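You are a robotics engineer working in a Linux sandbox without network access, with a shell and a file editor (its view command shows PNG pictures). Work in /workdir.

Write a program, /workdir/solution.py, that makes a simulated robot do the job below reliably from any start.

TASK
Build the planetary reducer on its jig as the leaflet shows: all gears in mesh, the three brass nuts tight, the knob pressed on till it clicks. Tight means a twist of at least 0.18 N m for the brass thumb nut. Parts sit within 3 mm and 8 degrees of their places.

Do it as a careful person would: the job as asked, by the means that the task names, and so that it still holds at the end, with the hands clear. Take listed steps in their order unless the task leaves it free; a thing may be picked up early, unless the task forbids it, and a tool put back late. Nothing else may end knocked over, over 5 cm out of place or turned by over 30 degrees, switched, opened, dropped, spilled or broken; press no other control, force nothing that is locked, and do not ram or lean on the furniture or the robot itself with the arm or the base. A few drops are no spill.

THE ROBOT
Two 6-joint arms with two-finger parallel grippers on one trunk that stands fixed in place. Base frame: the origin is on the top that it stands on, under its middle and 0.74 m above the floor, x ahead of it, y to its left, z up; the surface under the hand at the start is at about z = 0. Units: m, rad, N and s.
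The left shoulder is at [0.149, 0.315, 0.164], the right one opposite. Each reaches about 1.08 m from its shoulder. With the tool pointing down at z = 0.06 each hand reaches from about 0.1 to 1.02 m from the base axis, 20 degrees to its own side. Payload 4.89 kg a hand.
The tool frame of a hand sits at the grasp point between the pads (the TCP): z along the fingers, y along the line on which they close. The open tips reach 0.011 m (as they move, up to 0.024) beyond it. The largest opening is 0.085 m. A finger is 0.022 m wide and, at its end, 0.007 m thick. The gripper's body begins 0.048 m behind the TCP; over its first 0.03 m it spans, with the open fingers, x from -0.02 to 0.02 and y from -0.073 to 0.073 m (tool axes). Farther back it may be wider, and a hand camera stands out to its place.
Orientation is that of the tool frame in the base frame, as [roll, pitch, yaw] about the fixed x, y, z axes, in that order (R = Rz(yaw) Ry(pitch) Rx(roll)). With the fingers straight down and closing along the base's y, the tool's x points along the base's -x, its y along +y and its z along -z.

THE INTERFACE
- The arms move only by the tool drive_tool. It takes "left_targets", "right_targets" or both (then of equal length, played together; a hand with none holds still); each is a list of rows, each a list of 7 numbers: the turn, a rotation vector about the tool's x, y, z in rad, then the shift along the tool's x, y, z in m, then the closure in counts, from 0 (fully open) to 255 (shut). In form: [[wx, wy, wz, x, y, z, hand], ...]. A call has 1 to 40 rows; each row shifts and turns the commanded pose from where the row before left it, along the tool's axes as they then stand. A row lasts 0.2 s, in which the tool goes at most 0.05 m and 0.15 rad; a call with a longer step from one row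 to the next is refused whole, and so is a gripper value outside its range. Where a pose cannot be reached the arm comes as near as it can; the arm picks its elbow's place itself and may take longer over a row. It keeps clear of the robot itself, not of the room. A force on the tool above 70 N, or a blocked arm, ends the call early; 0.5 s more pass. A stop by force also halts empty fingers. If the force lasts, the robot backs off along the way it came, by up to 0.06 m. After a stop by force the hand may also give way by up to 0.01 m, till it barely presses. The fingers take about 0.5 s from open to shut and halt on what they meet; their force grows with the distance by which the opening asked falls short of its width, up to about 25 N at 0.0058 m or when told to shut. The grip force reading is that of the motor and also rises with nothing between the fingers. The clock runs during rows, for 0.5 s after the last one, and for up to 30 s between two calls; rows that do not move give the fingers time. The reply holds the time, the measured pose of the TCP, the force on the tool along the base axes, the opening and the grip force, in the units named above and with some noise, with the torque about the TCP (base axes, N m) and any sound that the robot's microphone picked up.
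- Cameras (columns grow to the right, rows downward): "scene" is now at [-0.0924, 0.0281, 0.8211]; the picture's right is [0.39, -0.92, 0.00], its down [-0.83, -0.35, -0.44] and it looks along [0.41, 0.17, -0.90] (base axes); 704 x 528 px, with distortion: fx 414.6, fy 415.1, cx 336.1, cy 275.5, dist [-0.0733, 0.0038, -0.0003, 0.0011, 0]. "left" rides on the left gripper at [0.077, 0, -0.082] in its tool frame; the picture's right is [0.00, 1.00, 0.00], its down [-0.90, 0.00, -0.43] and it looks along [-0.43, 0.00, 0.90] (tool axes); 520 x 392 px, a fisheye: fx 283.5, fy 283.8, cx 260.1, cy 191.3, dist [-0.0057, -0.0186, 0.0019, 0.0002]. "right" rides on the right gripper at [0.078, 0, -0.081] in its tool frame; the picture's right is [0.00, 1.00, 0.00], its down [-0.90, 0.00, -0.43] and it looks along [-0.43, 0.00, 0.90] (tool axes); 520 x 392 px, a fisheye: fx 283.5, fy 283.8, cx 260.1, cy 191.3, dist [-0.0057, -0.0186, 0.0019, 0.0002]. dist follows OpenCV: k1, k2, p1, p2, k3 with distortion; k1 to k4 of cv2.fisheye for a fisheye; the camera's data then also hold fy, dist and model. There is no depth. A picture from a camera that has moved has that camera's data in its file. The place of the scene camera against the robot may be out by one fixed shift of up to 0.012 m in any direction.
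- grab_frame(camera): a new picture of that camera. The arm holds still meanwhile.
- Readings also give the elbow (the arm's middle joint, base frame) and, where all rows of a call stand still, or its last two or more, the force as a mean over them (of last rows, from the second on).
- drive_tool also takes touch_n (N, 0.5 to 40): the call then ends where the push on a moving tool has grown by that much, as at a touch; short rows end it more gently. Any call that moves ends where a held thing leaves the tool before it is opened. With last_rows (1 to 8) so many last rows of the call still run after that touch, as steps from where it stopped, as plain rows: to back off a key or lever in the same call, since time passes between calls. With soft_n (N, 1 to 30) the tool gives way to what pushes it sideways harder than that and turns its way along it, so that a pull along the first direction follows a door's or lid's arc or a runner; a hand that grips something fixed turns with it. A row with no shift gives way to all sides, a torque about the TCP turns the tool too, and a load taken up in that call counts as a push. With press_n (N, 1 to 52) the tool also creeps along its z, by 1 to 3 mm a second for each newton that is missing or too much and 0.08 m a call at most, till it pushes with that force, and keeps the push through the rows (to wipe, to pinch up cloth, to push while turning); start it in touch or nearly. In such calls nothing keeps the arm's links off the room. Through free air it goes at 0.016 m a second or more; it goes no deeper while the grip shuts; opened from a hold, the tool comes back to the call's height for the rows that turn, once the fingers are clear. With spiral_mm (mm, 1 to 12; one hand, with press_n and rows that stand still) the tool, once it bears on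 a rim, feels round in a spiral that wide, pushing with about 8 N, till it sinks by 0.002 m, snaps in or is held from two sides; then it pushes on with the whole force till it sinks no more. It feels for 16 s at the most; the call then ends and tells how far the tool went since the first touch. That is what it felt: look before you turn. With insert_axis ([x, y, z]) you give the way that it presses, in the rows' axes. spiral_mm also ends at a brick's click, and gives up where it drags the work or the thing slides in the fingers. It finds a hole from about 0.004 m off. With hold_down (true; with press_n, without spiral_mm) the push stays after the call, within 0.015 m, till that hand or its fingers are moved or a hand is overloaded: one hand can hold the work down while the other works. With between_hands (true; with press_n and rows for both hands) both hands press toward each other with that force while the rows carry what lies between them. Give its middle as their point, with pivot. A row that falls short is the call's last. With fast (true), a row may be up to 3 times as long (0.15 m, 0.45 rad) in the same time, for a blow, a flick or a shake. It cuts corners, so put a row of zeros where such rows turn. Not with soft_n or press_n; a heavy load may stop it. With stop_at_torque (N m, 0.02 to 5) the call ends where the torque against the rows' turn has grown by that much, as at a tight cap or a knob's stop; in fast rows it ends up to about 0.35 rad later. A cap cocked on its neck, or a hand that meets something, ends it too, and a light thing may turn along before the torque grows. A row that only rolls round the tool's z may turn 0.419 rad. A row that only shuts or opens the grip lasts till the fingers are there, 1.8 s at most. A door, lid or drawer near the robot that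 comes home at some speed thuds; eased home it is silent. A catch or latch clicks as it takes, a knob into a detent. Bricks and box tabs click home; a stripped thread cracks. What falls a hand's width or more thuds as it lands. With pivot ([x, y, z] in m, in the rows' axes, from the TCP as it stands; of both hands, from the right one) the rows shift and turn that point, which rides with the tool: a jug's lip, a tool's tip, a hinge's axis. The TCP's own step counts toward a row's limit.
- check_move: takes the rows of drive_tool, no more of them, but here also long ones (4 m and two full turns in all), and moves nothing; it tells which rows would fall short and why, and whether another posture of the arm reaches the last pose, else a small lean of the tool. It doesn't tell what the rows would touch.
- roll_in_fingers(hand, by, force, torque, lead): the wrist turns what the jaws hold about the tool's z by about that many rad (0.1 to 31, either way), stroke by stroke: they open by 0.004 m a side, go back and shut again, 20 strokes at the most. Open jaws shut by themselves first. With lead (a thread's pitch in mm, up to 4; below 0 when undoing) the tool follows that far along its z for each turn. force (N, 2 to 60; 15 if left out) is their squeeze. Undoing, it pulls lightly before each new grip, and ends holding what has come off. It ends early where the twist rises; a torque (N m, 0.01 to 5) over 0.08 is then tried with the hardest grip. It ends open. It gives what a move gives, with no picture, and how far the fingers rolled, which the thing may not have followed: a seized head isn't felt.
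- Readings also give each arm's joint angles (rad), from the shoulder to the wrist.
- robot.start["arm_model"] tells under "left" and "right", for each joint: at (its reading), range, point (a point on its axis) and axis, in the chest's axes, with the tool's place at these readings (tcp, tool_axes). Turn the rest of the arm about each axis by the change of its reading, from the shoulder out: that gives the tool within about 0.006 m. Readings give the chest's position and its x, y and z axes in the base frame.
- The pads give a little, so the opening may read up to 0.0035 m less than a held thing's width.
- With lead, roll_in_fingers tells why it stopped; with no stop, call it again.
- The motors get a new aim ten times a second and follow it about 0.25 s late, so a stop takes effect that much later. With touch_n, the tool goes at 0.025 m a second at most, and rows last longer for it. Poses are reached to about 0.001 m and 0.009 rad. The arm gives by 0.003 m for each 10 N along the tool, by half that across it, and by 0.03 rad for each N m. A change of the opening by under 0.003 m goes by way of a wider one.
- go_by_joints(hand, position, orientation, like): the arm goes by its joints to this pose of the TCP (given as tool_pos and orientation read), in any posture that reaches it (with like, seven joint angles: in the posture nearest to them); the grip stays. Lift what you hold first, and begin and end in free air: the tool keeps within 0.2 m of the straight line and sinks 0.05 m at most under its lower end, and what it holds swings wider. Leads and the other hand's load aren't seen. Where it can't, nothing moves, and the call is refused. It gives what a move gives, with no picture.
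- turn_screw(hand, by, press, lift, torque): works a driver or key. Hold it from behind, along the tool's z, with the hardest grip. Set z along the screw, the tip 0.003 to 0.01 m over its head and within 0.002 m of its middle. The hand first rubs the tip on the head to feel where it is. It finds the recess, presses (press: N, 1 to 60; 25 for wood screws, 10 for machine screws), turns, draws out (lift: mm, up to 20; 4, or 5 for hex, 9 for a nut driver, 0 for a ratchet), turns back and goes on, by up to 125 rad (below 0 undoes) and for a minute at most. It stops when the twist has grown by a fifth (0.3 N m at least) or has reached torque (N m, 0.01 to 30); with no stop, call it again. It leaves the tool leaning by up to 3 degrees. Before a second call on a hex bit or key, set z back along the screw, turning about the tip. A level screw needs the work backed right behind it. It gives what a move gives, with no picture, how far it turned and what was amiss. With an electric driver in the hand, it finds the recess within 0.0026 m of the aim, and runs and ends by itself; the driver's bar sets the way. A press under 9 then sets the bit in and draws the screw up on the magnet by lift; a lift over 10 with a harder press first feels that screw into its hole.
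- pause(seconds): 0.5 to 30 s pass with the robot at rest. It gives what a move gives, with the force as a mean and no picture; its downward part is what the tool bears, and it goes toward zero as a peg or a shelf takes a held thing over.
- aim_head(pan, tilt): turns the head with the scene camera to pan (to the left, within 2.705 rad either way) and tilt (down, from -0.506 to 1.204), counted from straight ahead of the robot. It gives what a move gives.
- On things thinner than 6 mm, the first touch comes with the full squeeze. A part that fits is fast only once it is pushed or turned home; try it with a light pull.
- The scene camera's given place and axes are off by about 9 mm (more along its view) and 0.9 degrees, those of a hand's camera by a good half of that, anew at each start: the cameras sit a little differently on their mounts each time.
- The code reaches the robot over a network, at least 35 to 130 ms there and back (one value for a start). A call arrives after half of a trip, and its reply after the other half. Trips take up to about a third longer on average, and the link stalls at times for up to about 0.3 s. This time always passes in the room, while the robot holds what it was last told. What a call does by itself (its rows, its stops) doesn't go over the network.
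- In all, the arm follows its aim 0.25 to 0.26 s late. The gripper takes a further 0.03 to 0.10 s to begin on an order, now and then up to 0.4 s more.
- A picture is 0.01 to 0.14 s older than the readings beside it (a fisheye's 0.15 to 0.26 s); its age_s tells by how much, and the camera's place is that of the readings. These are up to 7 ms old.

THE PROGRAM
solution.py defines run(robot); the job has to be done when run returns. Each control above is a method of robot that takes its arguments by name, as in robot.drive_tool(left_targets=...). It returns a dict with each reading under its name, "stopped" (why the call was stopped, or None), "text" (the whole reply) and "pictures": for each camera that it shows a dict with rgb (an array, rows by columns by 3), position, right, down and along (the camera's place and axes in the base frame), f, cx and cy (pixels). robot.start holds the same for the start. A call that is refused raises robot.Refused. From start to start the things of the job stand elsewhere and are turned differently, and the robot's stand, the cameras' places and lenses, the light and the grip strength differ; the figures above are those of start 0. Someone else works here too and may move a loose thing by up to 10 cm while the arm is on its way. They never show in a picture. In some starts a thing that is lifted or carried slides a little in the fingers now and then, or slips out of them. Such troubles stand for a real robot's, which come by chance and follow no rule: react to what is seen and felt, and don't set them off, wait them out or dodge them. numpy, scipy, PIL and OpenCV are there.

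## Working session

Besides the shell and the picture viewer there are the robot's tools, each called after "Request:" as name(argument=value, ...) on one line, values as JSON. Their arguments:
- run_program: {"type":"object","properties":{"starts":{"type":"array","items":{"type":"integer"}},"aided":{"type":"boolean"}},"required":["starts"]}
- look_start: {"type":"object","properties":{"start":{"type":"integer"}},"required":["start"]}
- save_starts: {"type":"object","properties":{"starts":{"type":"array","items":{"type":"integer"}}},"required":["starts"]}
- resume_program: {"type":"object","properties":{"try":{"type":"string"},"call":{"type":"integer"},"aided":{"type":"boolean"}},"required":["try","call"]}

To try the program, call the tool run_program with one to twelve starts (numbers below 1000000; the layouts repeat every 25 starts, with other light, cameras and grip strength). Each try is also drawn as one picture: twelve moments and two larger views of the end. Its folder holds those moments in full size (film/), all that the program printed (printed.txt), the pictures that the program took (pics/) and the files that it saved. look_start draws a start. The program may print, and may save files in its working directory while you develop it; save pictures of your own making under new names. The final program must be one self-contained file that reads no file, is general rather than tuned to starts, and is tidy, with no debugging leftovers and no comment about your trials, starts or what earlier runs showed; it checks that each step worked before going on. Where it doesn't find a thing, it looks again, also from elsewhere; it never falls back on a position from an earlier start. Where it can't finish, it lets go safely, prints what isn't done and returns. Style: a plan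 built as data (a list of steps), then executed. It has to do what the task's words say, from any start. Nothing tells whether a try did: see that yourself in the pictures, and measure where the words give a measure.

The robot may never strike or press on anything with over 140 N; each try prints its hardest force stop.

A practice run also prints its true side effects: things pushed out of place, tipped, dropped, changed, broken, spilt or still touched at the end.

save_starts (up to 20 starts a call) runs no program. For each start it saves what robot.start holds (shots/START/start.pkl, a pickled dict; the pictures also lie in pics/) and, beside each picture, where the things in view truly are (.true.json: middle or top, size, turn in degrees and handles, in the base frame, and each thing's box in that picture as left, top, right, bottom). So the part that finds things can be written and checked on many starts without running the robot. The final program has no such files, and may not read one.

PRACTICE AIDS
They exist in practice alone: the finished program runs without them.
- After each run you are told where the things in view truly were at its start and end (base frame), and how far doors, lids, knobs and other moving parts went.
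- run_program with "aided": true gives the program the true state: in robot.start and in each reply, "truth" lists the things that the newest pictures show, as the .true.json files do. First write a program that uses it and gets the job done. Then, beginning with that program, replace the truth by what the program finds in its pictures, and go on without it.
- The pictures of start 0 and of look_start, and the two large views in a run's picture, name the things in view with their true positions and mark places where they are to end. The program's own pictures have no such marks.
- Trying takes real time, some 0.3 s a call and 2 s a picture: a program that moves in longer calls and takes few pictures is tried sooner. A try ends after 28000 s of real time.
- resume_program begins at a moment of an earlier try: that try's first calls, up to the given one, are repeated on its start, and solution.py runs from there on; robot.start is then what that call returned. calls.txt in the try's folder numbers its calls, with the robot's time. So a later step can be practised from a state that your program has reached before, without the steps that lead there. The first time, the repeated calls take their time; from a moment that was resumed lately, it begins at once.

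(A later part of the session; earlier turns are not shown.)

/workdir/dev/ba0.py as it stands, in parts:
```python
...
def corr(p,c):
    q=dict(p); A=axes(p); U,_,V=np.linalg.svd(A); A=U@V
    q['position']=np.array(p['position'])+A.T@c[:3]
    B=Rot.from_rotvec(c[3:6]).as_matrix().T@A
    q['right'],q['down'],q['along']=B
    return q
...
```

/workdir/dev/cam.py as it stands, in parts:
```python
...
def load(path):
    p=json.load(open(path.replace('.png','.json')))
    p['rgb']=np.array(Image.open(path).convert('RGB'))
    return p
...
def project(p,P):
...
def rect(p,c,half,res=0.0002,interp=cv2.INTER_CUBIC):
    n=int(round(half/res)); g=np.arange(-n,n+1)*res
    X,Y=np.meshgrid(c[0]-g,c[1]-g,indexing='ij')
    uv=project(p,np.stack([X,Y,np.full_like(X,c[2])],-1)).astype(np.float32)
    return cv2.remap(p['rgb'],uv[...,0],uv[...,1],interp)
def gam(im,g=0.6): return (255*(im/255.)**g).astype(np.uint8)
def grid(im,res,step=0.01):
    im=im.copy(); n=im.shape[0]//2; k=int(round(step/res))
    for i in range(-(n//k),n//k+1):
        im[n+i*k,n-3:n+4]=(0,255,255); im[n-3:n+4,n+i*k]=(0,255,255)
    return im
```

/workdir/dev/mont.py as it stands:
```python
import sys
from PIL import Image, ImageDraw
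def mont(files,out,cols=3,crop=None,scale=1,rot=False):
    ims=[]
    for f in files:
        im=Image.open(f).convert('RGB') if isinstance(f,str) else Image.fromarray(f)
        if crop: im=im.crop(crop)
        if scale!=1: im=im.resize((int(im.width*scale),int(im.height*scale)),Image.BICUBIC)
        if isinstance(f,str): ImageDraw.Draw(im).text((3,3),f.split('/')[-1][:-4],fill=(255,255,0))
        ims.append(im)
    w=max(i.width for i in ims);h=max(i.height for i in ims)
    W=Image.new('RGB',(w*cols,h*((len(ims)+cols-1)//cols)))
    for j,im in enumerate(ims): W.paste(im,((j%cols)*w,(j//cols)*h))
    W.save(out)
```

View /workdir/v/a.png

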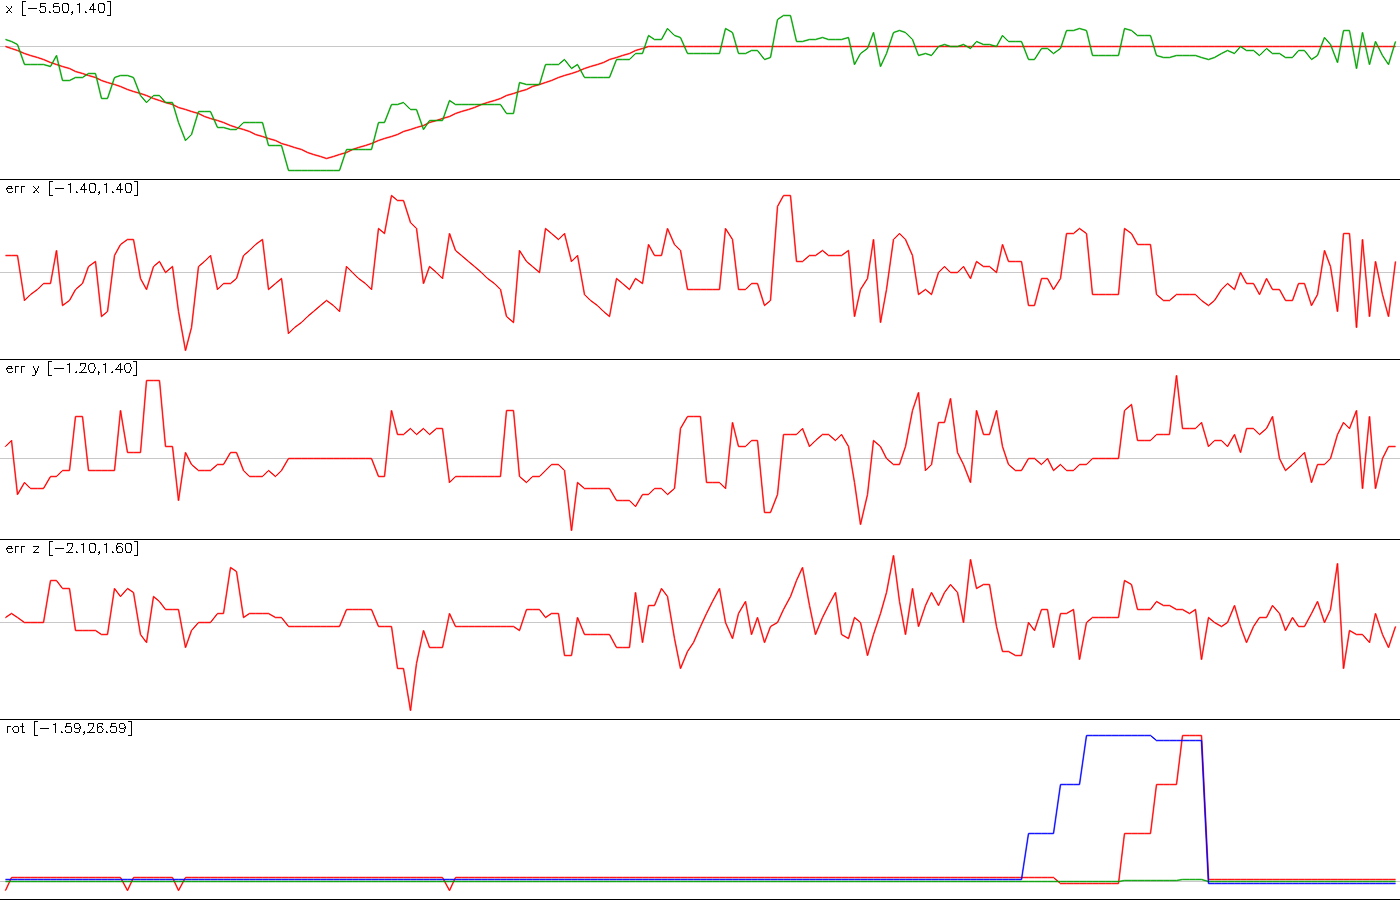

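```bash
cd /workdir
cat > dev/base.py <<'E'
import numpy as np, cv2, pickle
from scipy.spatial.transform import Rotation as Rot

def down(yaw=0.0):
    return Rot.from_euler('z',yaw).as_matrix()@np.diag([-1.,1.,-1.])
def counts(w): return float(np.clip(255*(1-w/0.0853),0,255))
class Arm:
    def __init__(s,robot,hand):
        s.robot,s.hand=robot,hand; s.grip=0; s.take(robot.start); s.rebase()
    def rebase(s): s.cp,s.cR=s.p.copy(),s.R.copy()
    def take(s,r):
        s.r=r
        s.p=np.array(r[s.hand+'_tool_pos'],float); s.R=Rot.from_euler('xyz',r[s.hand+'_orientation']).as_matrix()
        s.f=np.array(r[s.hand+'_wrist_force']); s.w=r[s.hand+'_grip_width']
        return r
    def rows(s,way,step=0.04,turn=0.14):
        p,R=s.cp,s.cR; rows=[]
        for q,Q in way:
            q=np.array(q,float); Q=R if Q is None else Q
            w=Rot.from_matrix(R.T@Q).as_rotvec()
            n=max(1,int(np.ceil(max(np.linalg.norm(q-p)/step,np.linalg.norm(w)/turn))))
            d=(q-p)/n
            for i in range(n):
                rows.append([*map(float,w/n),*map(float,R.T@d),s.grip]); R=R@Rot.from_rotvec(w/n).as_matrix()
            p=q
        return rows
    def drive(s,rows,**k):
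        for i in range(0,len(rows),40):
            r=s.take(s.robot.drive_tool(**{s.hand+'_targets':rows[i:i+40]},**k))
            for w in rows[i:i+40]:
                s.cp=s.cp+s.cR@np.array(w[3:6]); s.cR=s.cR@Rot.from_rotvec(w[:3]).as_matrix()
            if r['stopped'] or 'press_n' in k or 'soft_n' in k or np.linalg.norm(s.cp-s.p)>0.006:
                print('STOP',r['stopped'],np.round(s.cp-s.p,4)); s.rebase()
                if r['stopped']: break
        return r
    def go(s,p,R=None,step=0.04,**k):
        return s.drive(s.rows([(p,R)],step),**k)
    def joints(s,p,R):
        r=s.take(s.robot.go_by_joints(hand=s.hand,position=[float(v) for v in p],orientation=Rot.from_matrix(R).as_euler('xyz').tolist()))
        s.cp,s.cR=np.array(p,float),R.copy(); return r
    def hold(s,w):
        s.grip=counts(w); return s.drive([[0,0,0,0,0,0,s.grip]])
    def pic(s):
        s.take(s.robot.pause(seconds=0.5))
        return s.robot.grab_frame(camera=s.hand)['pictures'][s.hand]
E
cat > dev/e4.py <<'E'
def run(robot):
    L=Arm(robot,'left'); A=Arm(robot,'right')
    def T(name,near=None):
        r=robot.grab_frame(camera='scene')
        ts=[t for t in r['truth'] if t['name']==name]
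        t=min(ts,key=lambda t:t['centre'][1]) if A.hand=='right' else max(ts,key=lambda t:t['centre'][0])
        print(t); return np.array(t['centre']),np.radians(t['yaw'])
    def camview(B,c,el,dist):
        s=1 if B.hand=='left' else -1
        along=np.array([0.3*np.cos(el),-s*0.954*np.cos(el),-np.sin(el)])
        right=np.cross(along,[0,0,1]); right/=np.linalg.norm(right); right=-right
        dn=np.cross(along,right)
        C=np.array([[0,1,0],[-0.9036,0,-0.4284],[-0.4284,0,0.9036]])
        R=np.array([right,dn,along]).T@C
        B.go(np.array(c)-along*dist-R@np.array([0.078,0,-0.081]),R); B.pic()
    def show(name,dz,w,off=0):
        c,yaw=T(name); s=1 if A.hand=='right' else -1
        A.go([c[0]+0.03,c[1],0.12],down()); c,yaw=T(name)
        R=down(); g=np.r_[c[:2],dz]
        if off:
            e=yaw+np.pi/2; g[:2]-=0.008*np.array([np.cos(e),np.sin(e)])
            if off>0.045:
                a=(e-np.pi+np.pi/3)%(2*np.pi/3)-np.pi/3+np.pi; R=down(a-np.pi)
            else:
                a=(e+np.pi/3-np.pi/2+np.pi/3)%(2*np.pi/3)-np.pi/3+np.pi/2; R=down(a-np.pi/2)
            g[:2]+=off*np.array([np.cos(a),np.sin(a)])
        A.go(np.r_[g[:2],0.07],R); A.pic(); A.hold(w); A.go(g,R,step=0.015); A.hold(0); print(name,'width',A.w,A.r[A.hand+'_grip_force'],A.f)
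        A.go(np.r_[g[:2],0.1],R); A.pic()
        h=np.array([0.3,-0.03*s,0.28]); A.go(np.r_[g[:2],0.28]); A.go(h,down(np.pi/2*s*0.8)); A.take(robot.pause(seconds=2)); print('weight',A.f,A.r[A.hand+'_wrist_torque'],A.w)
        print('HELD',name,A.p,A.r[A.hand+'_orientation'],[t for t in robot.grab_frame(camera='scene')['truth'] if t['name']==name and t['centre'][2]>0.1])
        camview(L,h-[0,0,0.01],0,0.165); camview(L,h-[0,0,0.02],-0.6,0.165); camview(L,h,0.2,0.3)
        A.go(np.r_[g[:2],0.28],R); A.go(np.r_[g[:2],0.05]); A.go(g,step=0.01); A.hold(w); A.go(np.r_[g[:2],0.2],down()); A.hold(0.085)
    L.go([0.35,0.3,0.36],down())
    for name,dz,w in [('ball bearing',0.026,0.045),('middle carrier',0.03,0.075),('sun gear',0.045,0.02),('input knob',0.03,0.045),('brass thumb nut',0.028,0.04),('planet gear',0.026,0.04)]:
        try: show(name,dz,w)
        except Exception as e: print('ERR',name,repr(e))
    show('reducer cover',0.022,0.03,0.053)
E
cat dev/base.py dev/e4.py > solution.py
```

```text
(no output)
```

Request:
run_program(starts=[2], aided=true)

```text
start 2: the program ran to its end; ended at 234 s after 218 calls; force stops 12, the hardest at 122 N; side effects: none; picture: runs/006_start2/film.png
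truly, at the start (base frame, m): bearing housing middle [0.434, 0.154, 0.009], turned -99.0 degrees; ball bearing middle [0.31, -0.096, 0.007], turned -154.0 degrees; output carrier middle [0.156, 0.307, 0.019], turned 70.0 degrees; middle carrier middle [0.174, 0.057, 0.015], turned -33.0 degrees; sun gear middle [0.262, -0.029, 0.017], turned -62.0 degrees; reducer cover middle [0.508, -0.255, 0.004], turned 109.0 degrees; ring gear middle [0.472, 0.458, 0.01], turned -36.0 degrees; planet gear middle [0.154, 0.156, 0.006], turned 135.0 degrees; planet gear middle [0.326, -0.256, 0.006], turned -141.0 degrees; planet gear middle [0.119, -0.16, 0.006], turned -11.0 degrees; ring gear middle [0.202, 0.443, 0.01], turned 40.0 degrees; planet gear middle [0.437, 0.039, 0.006], turned -138.0 degrees; planet gear middle [0.203, -0.148, 0.006], turned -63.0 degrees; planet gear middle [0.155, -0.035, 0.006], turned 36.0 degrees; input knob middle [0.071, -0.06, 0.009], turned 91.0 degrees; brass thumb nut middle [0.39, -0.086, 0.008], turned 22.0 degrees
truly, at the end (base frame, m): bearing housing middle [0.434, 0.154, 0.009], turned -99.0 degrees; ball bearing middle [0.311, -0.096, 0.007], turned -153.0 degrees; output carrier middle [0.156, 0.307, 0.019], turned 70.0 degrees; middle carrier middle [0.174, 0.057, 0.015], turned -33.0 degrees; sun gear middle [0.312, -0.055, 0.017], turned -64.0 degrees; reducer cover middle [0.514, -0.271, 0.004], turned 110.0 degrees; ring gear middle [0.472, 0.458, 0.01], turned -36.0 degrees; planet gear middle [0.154, 0.156, 0.006], turned 135.0 degrees; planet gear middle [0.327, -0.252, 0.006], turned -142.0 degrees; planet gear middle [0.119, -0.16, 0.006], turned -11.0 degrees; planet gear middle [0.437, 0.039, 0.006], turned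 -138.0 degrees; planet gear middle [0.203, -0.148, 0.006], turned -63.0 degrees; planet gear middle [0.155, -0.035, 0.006], turned 36.0 degrees; input knob middle [0.066, -0.058, 0.009], turned 90.0 degrees; brass thumb nut middle [0.389, -0.085, 0.008], turned 18.0 degrees; brass thumb nut middle [0.271, -0.285, 0.008], turned 50.0 degrees
3.131, 0.002, -1.882] [{'name': 'input knob', 'centre': [0.296, -0.032, 0.258], 'size': [0.03, 0.03, 0.017], 'yaw': 163.0, 'tilt': 1, 'foot_top_z': [0.249, 0.267]}]
STOP None [ 0.0272 -0.0084  0.034 ]
STOP None [ 0.0152  0.     -0.0103]
STOP None [-0.0182  0.1029  0.0813]
{'name': 'brass thumb nut', 'centre': [0.39, -0.086, 0.008], 'size': [0.026, 0.026, 0.015], 'yaw': 22.0, 'tilt': 0, 'foot_top_z': [0.0, 0.015]}
{'name': 'brass thumb nut', 'centre': [0.39, -0.086, 0.008], 'size': [0.026, 0.026, 0.015], 'yaw': 22.0, 'tilt': 0, 'foot_top_z': [0.0, 0.015]}
brass thumb nut width 0.0254 24.6 [0.  0.4 0.6]
weight [ 0.8  0.3 -0.9] [0.04, -0.01, 0.04] 0.0254
HELD brass thumb nut [ 0.2981 -0.0269  0.2799] [-3.133, 0.002, -1.88] [{'name': 'brass thumb nut', 'centre': [0.298, -0.027, 0.261], 'size': [0.026, 0.026, 0.015], 'yaw': 91.0, 'tilt': 3, 'foot_top_z': [0.253, 0.269]}]
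STOP None [ 0.0189 -0.015   0.0334]
STOP None [ 0.0109 -0.0035 -0.0122]
STOP None [-0.0232  0.0993  0.0797]
{'name': 'planet gear', 'centre': [0.326, -0.256, 0.006], 'size': [0.027, 0.027, 0.012], 'yaw': -141.0, 'tilt': 0, 'foot_top_z': [0.0, 0.012]}
{'name': 'planet gear', 'centre': [0.326, -0.256, 0.006], 'size': [0.027, 0.027, 0.012], 'yaw': -141.0, 'tilt': 0, 'foot_top_z': [0.0, 0.012]}
planet gear width 0.0271 25.1 [ 0.  -0.6 -0.4]
weight [0.4 0.3 0.1] [-0.01, 0.05, 0.01] 0.0271
HELD planet gear [ 0.299  -0.0277  0.2784] [-3.138, -0.003, -1.882] [{'name': 'planet gear', 'centre': [0.299, -0.027, 0.258], 'size': [0.027, 0.027, 0.012], 'yaw': -70.0, 'tilt': 1, 'foot_top_z': [0.252, 0.264]}]
STOP None [ 0.0141 -0.0189  0.032 ]
STOP None [ 0.0087 -0.0069 -0.014 ]
STOP None [-0.024   0.0968  0.0787]
{'name': 'reducer cover', 'centre': [0.508, -0.255, 0.004], 'size': [0.106, 0.104, 0.008], 'yaw': 109.0, 'tilt': 0, 'foot_top_z': [0.0, 0.008]}
{'name': 'reducer cover', 'centre': [0.508, -0.255, 0.004], 'size': [0.106, 0.104, 0.008], 'yaw': 109.0, 'tilt': 0, 'foot_top_z': [0.0, 0.008]}
STOP None [-0.0024 -0.0014 -0.0087]
reducer cover width 0.0001 14.8 [ 1.1  1.  17.6]
STOP stopped in row 2 (right hand): the held thing left the tool; the commanded pose is now the measured one [-0.0009 -0.001   0.05  ]
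weight [ 0.5 -0.3  0.1] [0.03, 0.01, 0.01] 0.0001
HELD reducer cover [ 0.298  -0.0312  0.281 ] [-3.138, 0.002, -1.881] []
STOP None [ 0.0128 -0.0212  0.0306]
STOP None [ 0.0074 -0.0084 -0.0151]
STOP None [-0.026   0.0954  0.0783]
STOP None [ 0.0006  0.0007 -0.0096]
STOP None [-0.0014 -0.0013  0.009 ]
```

```bash
cd /workdir; cut -c1-230 runs/006_start2/printed.txt | grep -v "^{'name" | head -50; ls runs/006_start2/pics | grep png | grep -v scene | tr '\n' ' '
```

```text
ball bearing width 0.032 24.4 [-0.2  1.  -0.1]
weight [-0.3 -0.3 -1.3] [0.0, 0.0, -0.03] 0.032
HELD ball bearing [ 0.3013 -0.0293  0.2808] [3.141, 0.0, -1.89] [{'name': 'ball bearing', 'centre': [0.301, -0.029, 0.262], 'size': [0.032, 0.032, 0.013], 'yaw': -82.0, 'tilt': 0, 'foot_top_z': [0.256, 0.269]}]
STOP None [-0.0011  0.003  -0.0116]
STOP None [-0.0316  0.0988  0.075 ]
STOP stopped in row 5 (left hand): the force on the tool passed its limit at 70 N (the readings are from after the stop) (hand on the other arm); the commanded pose is now the measured one [-0.049   0.0672 -0.0387]
STOP stopped in row 1 (left hand): the arm was blocked (arm near the robot's body); the commanded pose is now the measured one [-0.0797  0.0683 -0.089 ]
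STOP stopped in row 7 (right hand): the force on the tool passed its limit at 70 N (the readings are from after the stop); the commanded pose is now the measured one [-0.0467  0.0421 -0.0778]
middle carrier width 0.0 20.4 [ 0.8 -6.3 -0.8]
STOP stopped in row 2 (right hand): the force on the tool passed its limit at 70 N (the readings are from after the stop) (hand on the other arm); the commanded pose is now the measured one [-0.0357  0.0347 -0.0073]
STOP stopped in row 5 (left hand): the force on the tool passed its limit at 80 N (the readings are from after the stop) (hand on the other arm); the commanded pose is now the measured one [-0.0115  0.0215  0.0803]
weight [ 0.  -0.7 -0.2] [-0.04, -0.02, -0.01] 0.0
HELD middle carrier [ 0.301  -0.0256  0.2814] [-3.134, -0.009, -1.871] []
STOP None [ 0.0064 -0.0334  0.0111]
STOP None [ 0.0029 -0.0145 -0.0233]
STOP None [-0.0293  0.0875  0.0682]
STOP stopped in row 5 (left hand): the force on the tool passed its limit at 122 N (the readings are from after the stop) (hand on the other arm); the commanded pose is now the measured one [-0.0102 -0.0072 -0.1425]
STOP stopped in row 6 (left hand): the force on the tool passed its limit at 88 N (the readings are from after the stop) (hand on the other arm); the commanded pose is now the measured one [-0.0143 -0.0106 -0.1536]
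STOP stopped in row 4 (left hand): the force on the tool passed its limit at 74 N (the readings are from after the stop) (hand on the other arm); the commanded pose is now the measured one [ 0.0735 -0.0561 -0.0564]
STOP stopped in row 3 (left hand): the force on the tool passed its limit at 95 N (the readings are from after the stop) (hand on the other arm); the commanded pose is now the measured one [ 0.0312 -0.0471 -0.0941]
STOP stopped in row 5 (left hand): the force on the tool passed its limit at 82 N (the readings are from after the stop) (hand on the other arm); the commanded pose is now the measured one [ 0.0194 -0.0424 -0.1041]
sun gear width 0.0001 18.9 [-0.8  0.1  1. ]
STOP stopped in row 2 (left hand): the force on the tool passed its limit at 73 N (the readings are from after the stop) (hand on the other arm); the commanded pose is now the measured one [ 0.0117 -0.0274 -0.0404]
weight [ 0.6 -0.2 -0.7] [0.0, 0.02, 0.01] 0.0001
HELD sun gear [ 0.3031 -0.0318  0.2798] [3.115, 0.004, -1.888] []
STOP None [-0.0494  0.0296  0.0584]
STOP None [-0.0112  0.0079 -0.002 ]
STOP None [-0.0378  0.1007  0.0813]
STOP stopped in row 3 (left hand): the force on the tool passed its limit at 79 N (the readings are from after the stop) (hand on the other arm); the commanded pose is now the measured one [-0.1267 -0.0258 -0.0722]
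STOP stopped in row 3 (right hand): the force on the tool passed its limit at 70 N (the readings are from after the stop) (hand on the other arm); the commanded pose is now the measured one [-0.1435 -0.0263 -0.1109]
STOP None [-0.0038  0.0051  0.0006]
input knob width 0.03 24.6 [-0.2  0.2 -0.9]
weight [-0.2  0.4  0.2] [0.02, 0.0, -0.03] 0.03
HELD input knob [ 0.2968 -0.0279  0.2785] [-3.131, 0.002, -1.882] [{'name': 'input knob', 'centre': [0.296, -0.032, 0.258], 'size': [0.03, 0.03, 0.017], 'yaw': 163.0, 'tilt': 1, 'foot_top_z': [0.249, 0.267]}]
STOP None [ 0.0272 -0.0084  0.034 ]
STOP None [ 0.0152  0.     -0.0103]
STOP None [-0.0182  0.1029  0.0813]
brass thumb nut width 0.0254 24.6 [0.  0.4 0.6]
weight [ 0.8  0.3 -0.9] [0.04, -0.01, 0.04] 0.0254
HELD brass thumb nut [ 0.2981 -0.0269  0.2799] [-3.133, 0.002, -1.88] [{'name': 'brass thumb nut', 'centre': [0.298, -0.027, 0.261], 'size': [0.026, 0.026, 0.015], 'yaw': 91.0, 'tilt': 3, 'foot_top_z': [0.253, 0.269]}]
STOP None [ 0.0189 -0.015   0.0334]
STOP None [ 0.0109 -0.0035 -0.0122]
STOP None [-0.0232  0.0993  0.0797]
planet gear width 0.0271 25.1 [ 0.  -0.6 -0.4]
weight [0.4 0.3 0.1] [-0.01, 0.05, 0.01] 0.0271
HELD planet gear [ 0.299  -0.0277  0.2784] [-3.138, -0.003, -1.882] [{'name': 'planet gear', 'centre': [0.299, -0.027, 0.258], 'size': [0.027, 0.027, 0.012], 'yaw': -70.0, 'tilt': 1, 'foot_top_z': [0.252, 0.264]}]
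STOP None [ 0.0141 -0.0189  0.032 ]
STOP None [ 0.0087 -0.0069 -0.014 ]
STOP None [-0.024   0.0968  0.0787]
STOP None [-0.0024 -0.0014 -0.0087]
000_left.png 000_right.png 007_right.png 014_right.png 022_left.png 026_left.png 029_left.png 043_right.png 050_right.png 058_left.png 061_left.png 065_left.png 078_right.png 085_right.png 093_left.png 097_left.png 100_left.png 113_right.png 120_right.png 128_left.png 131_left.png 134_left.png 147_right.png 154_right.png 161_left.png 164_left.png 167_left.png 180_right.png 186_right.png 194_left.png 197_left.png 200_left.png 213_right.png 219_right.png 227_left.png 230_left.png 233_left.png 
```

View /workdir/runs/006_start2/film.png

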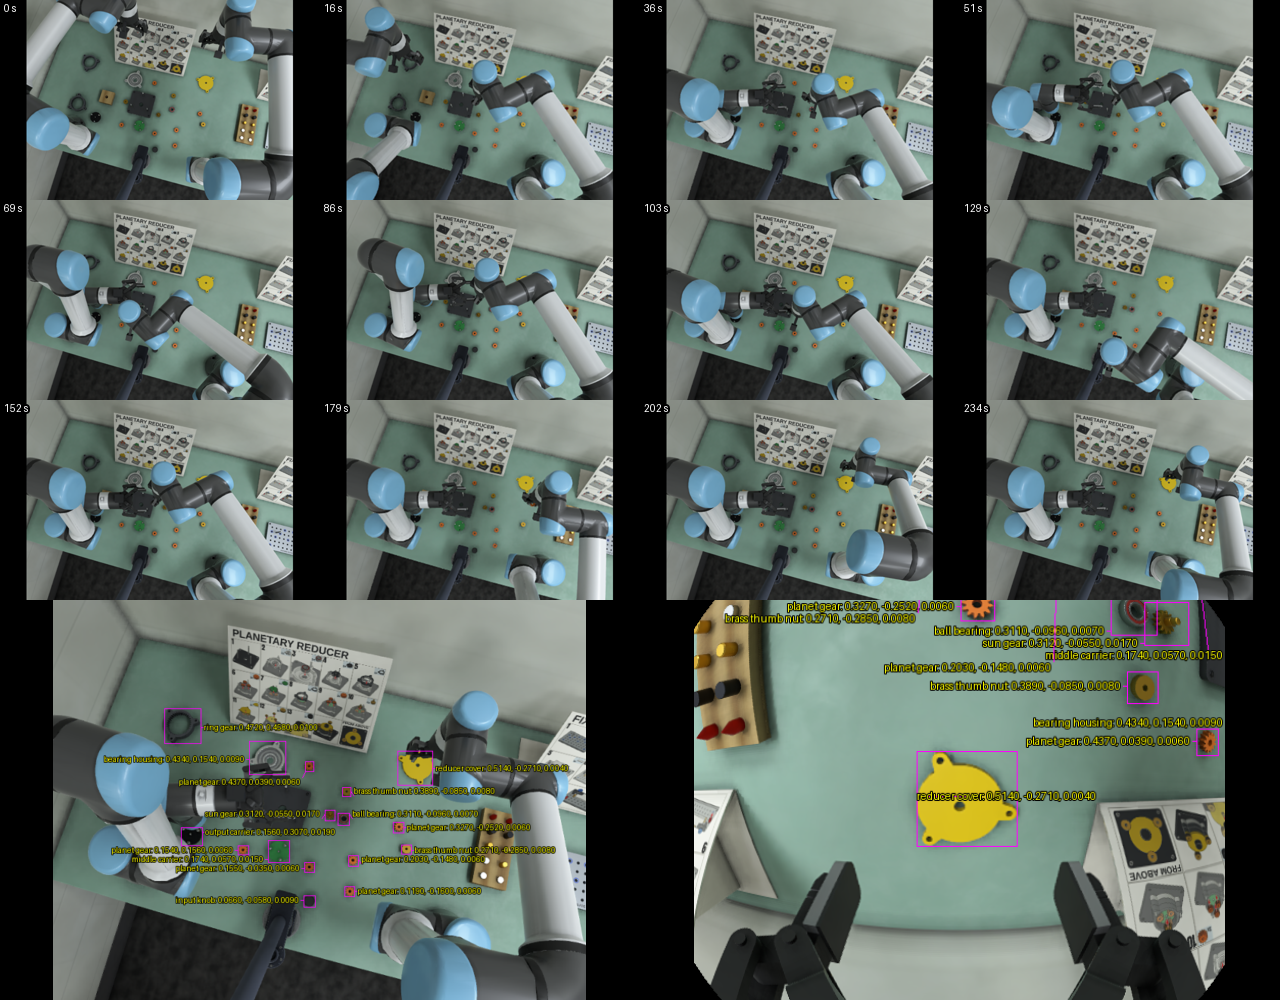

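```bash
cd /workdir/dev; python3 -c "
from mont import *
d='../runs/006_start2/pics/'
mont([d+f'{n}.png' for n in ['022_left','026_left','128_left','131_left','161_left','164_left','194_left','197_left']],'../v/a.png',cols=4,crop=(160,90,360,260),scale=1.9)
mont([d+f'{n}.png' for n in ['007_right','014_right','120_right','154_right','186_right','213_right']],'../v/b.png',cols=3)
"
```

```text
(no output)
```

View /workdir/v/a.png

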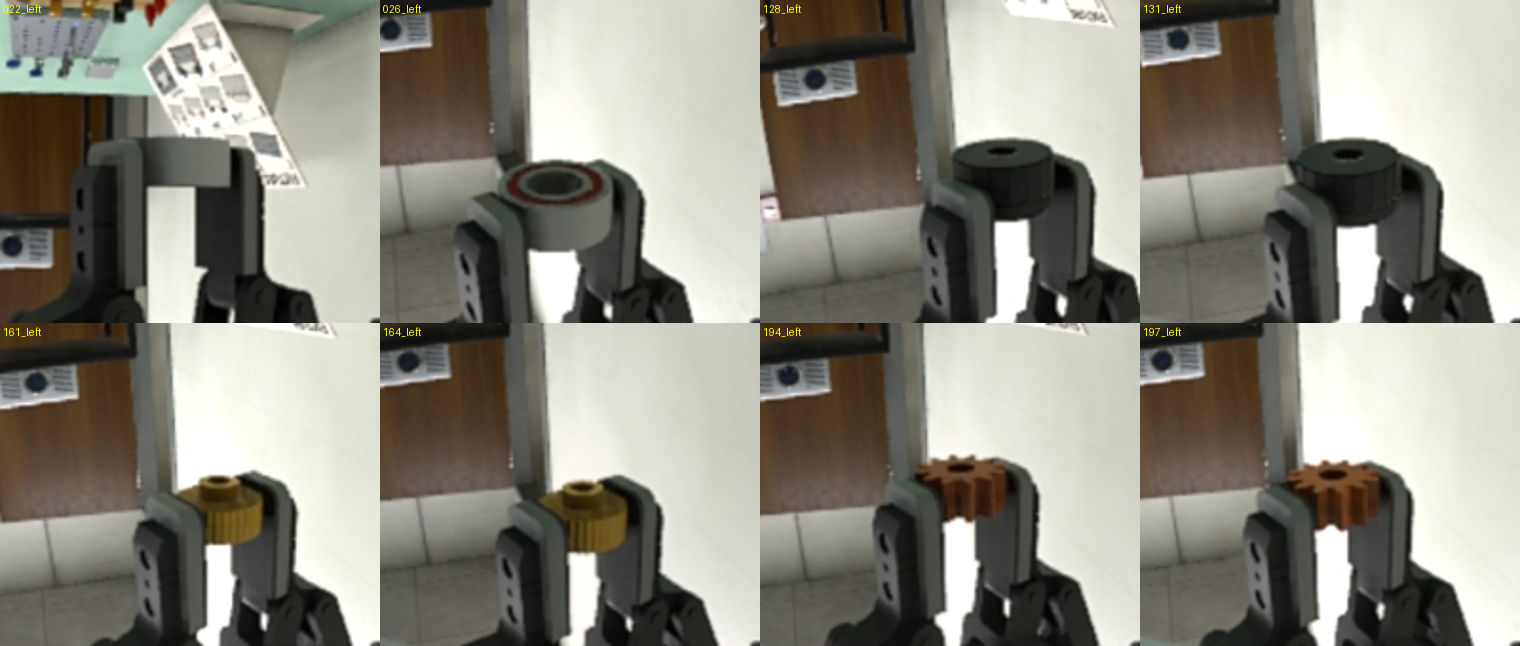

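View /workdir/v/b.png

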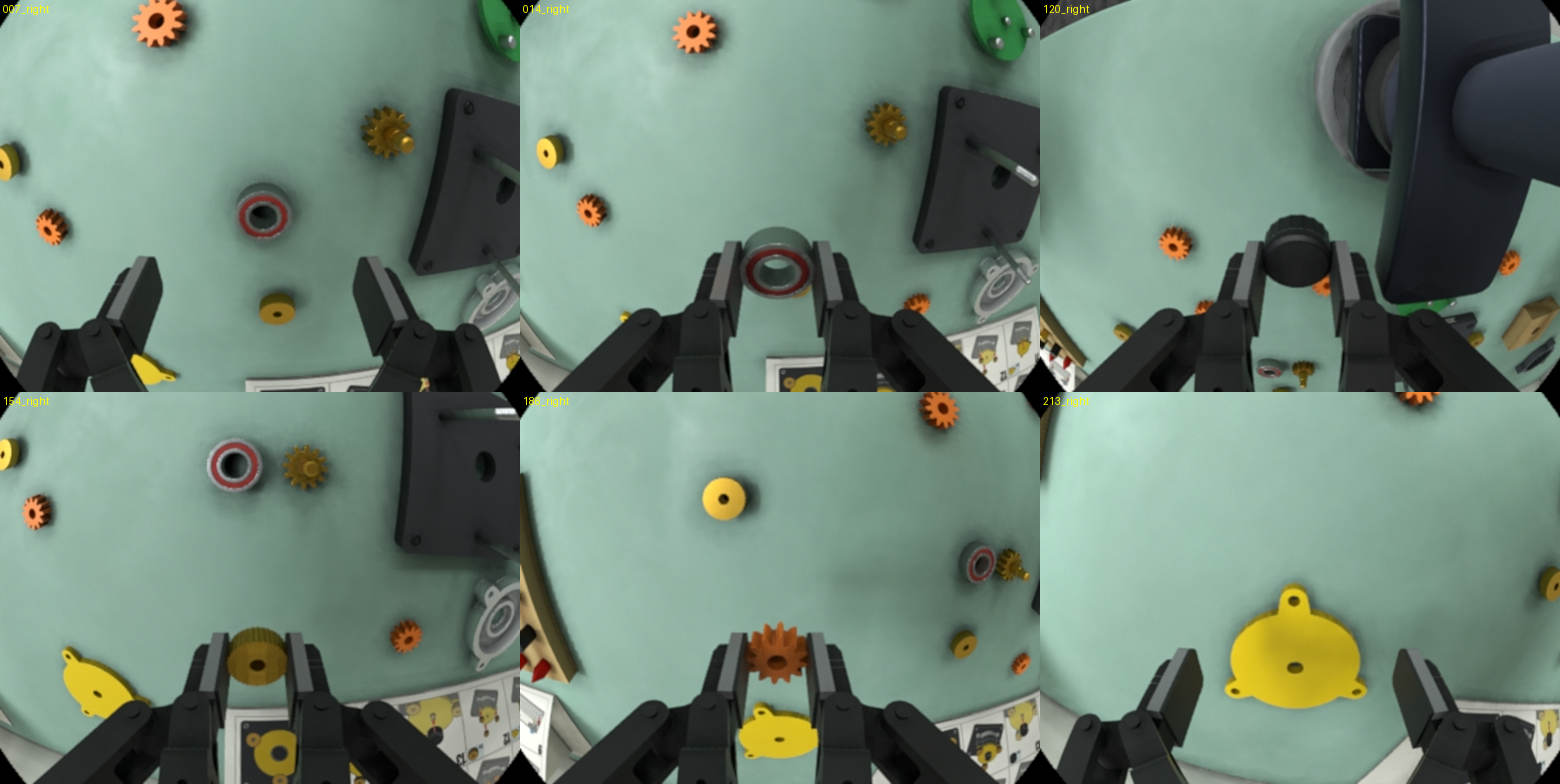

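```bash
cd /workdir
cd dev; python3 - <<'E'
from cam import *
from ba0 import corr
from mont import mont
import pickle
cal=pickle.load(open('cal0.pkl','rb'))
d='../runs/003_start0/pics/'
def L(n,d=d): return corr(load(d+n+'.png'),cal[n.split('_')[1]])
d2='../runs/002_start0/pics/'
ims=[grid(gam(rect(L('100_right'),[0.295,0.186,0.012],0.085,0.00034),0.5),0.00034),
grid(gam(rect(L('028_right',d2),[0.295,0.186,0.085],0.085,0.00034),0.5),0.00034),
grid(gam(rect(L('100_right'),[0.295,0.186,0.085],0.085,0.00034),0.5),0.00034),
grid(gam(rect(L('035_right',d2),[0.395,0.049,0.012],0.025,0.0001),0.6),0.0001),
grid(gam(rect(L('033_right',d2),[0.282,0.078,0.012],0.025,0.0001),0.5),0.0001),
grid(gam(rect(L('044_right',d2),[0.163,-0.136,0.018],0.04,0.00016),0.6),0.00016),
]
mont(ims,'../v/a.png')
E
```

```text
(no output)
```

View /workdir/v/a.png

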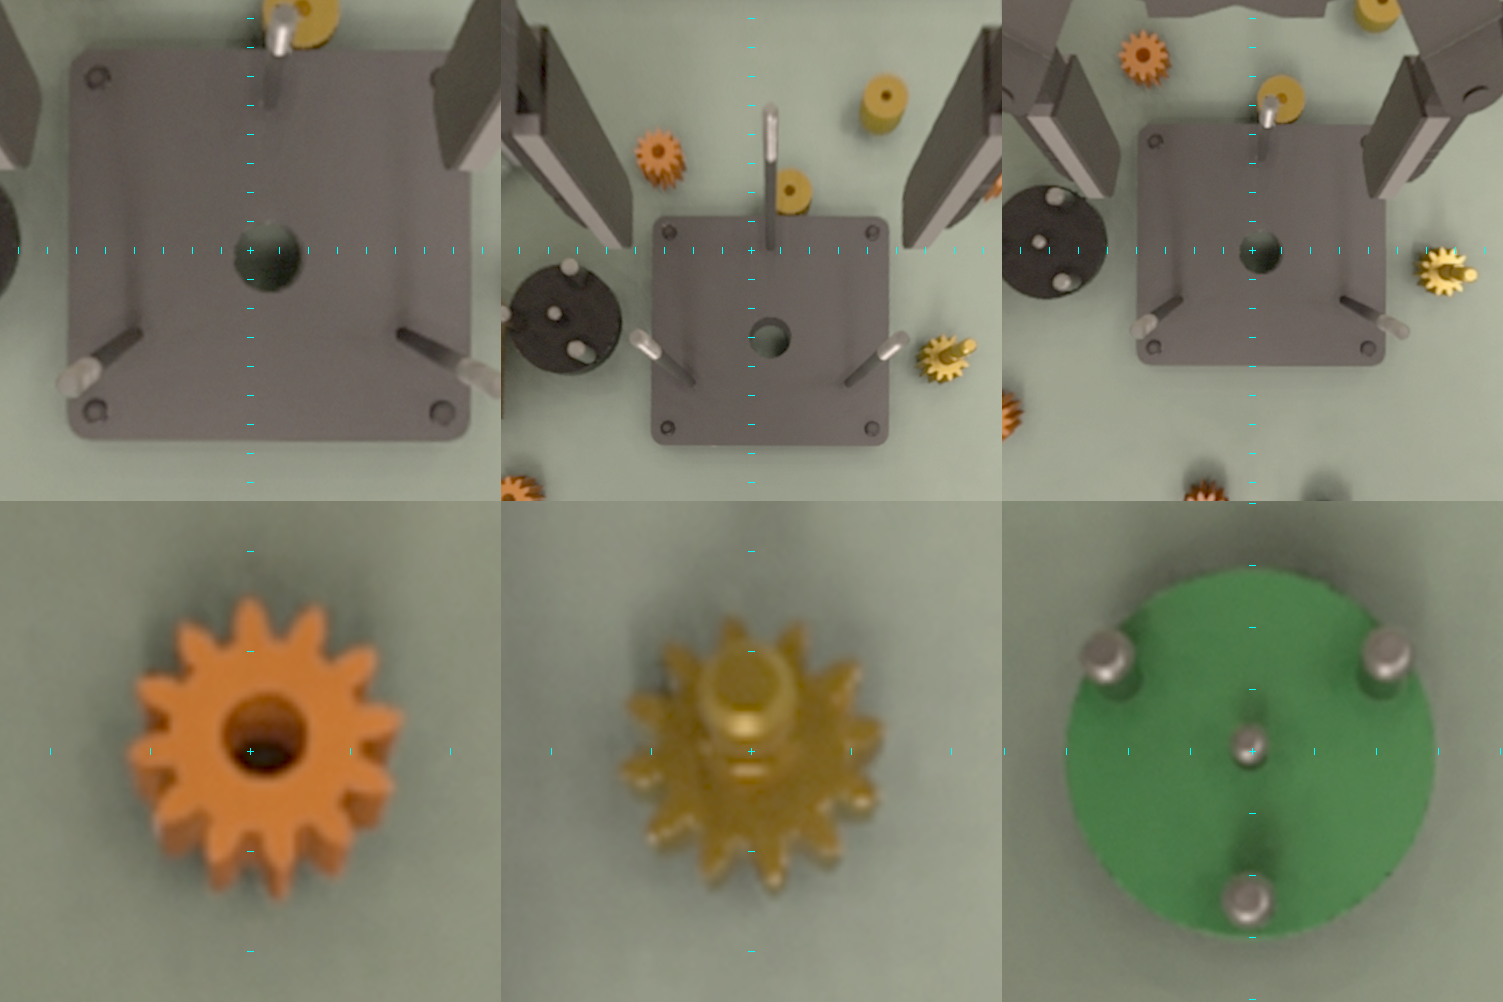

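```bash
cd /workdir/dev; python3 - <<'E'
from cam import *
from mont import mont
ims=[]
for s in (1,2,5,6,7,9,10,11):
    p=load(f'../shots/{s}/pics/000_scene.png'); im=gam(p['rgb'],0.6)
    k=3; im=cv2.resize(im,None,fx=k,fy=k,interpolation=cv2.INTER_CUBIC)
    def line(P,c):
        cv2.polylines(im,[((project(p,P)+0.5)*k).astype(np.int32)],False,c,1,cv2.LINE_AA)
    a=np.linspace(0,6.3,30)
    line(np.c_[0.05*np.cos(a),0.05*np.sin(a),0*a],(255,0,0))
    line([[0,0,0],[0,0,0.1],[0,0,0.2]],(255,255,0))
    line([[0.09,0.025,0.1],[0.09,-0.025,0.1],[-0.1,-0.025,0.1],[-0.1,0.025,0.1],[0.09,0.025,0.1]],(0,255,255))
    u,v=((project(p,[0,0,0.08]))*k).astype(int)
    im=np.pad(im,((400,400),(400,400),(0,0)))
    ims.append(im[v+200:v+600,u+210:u+590])
mont(ims,'../v/a.png',cols=4)
ims=[]
for s in (1,2,5,9):
    p=load(f'../shots/{s}/pics/000_scene.png')
    ims.append(grid(rect(p,[0.3,0.35,0],0.76,0.004),0.004,0.1))
mont(ims,'../v/b.png',cols=4)
E
```

```text
(no output)
```

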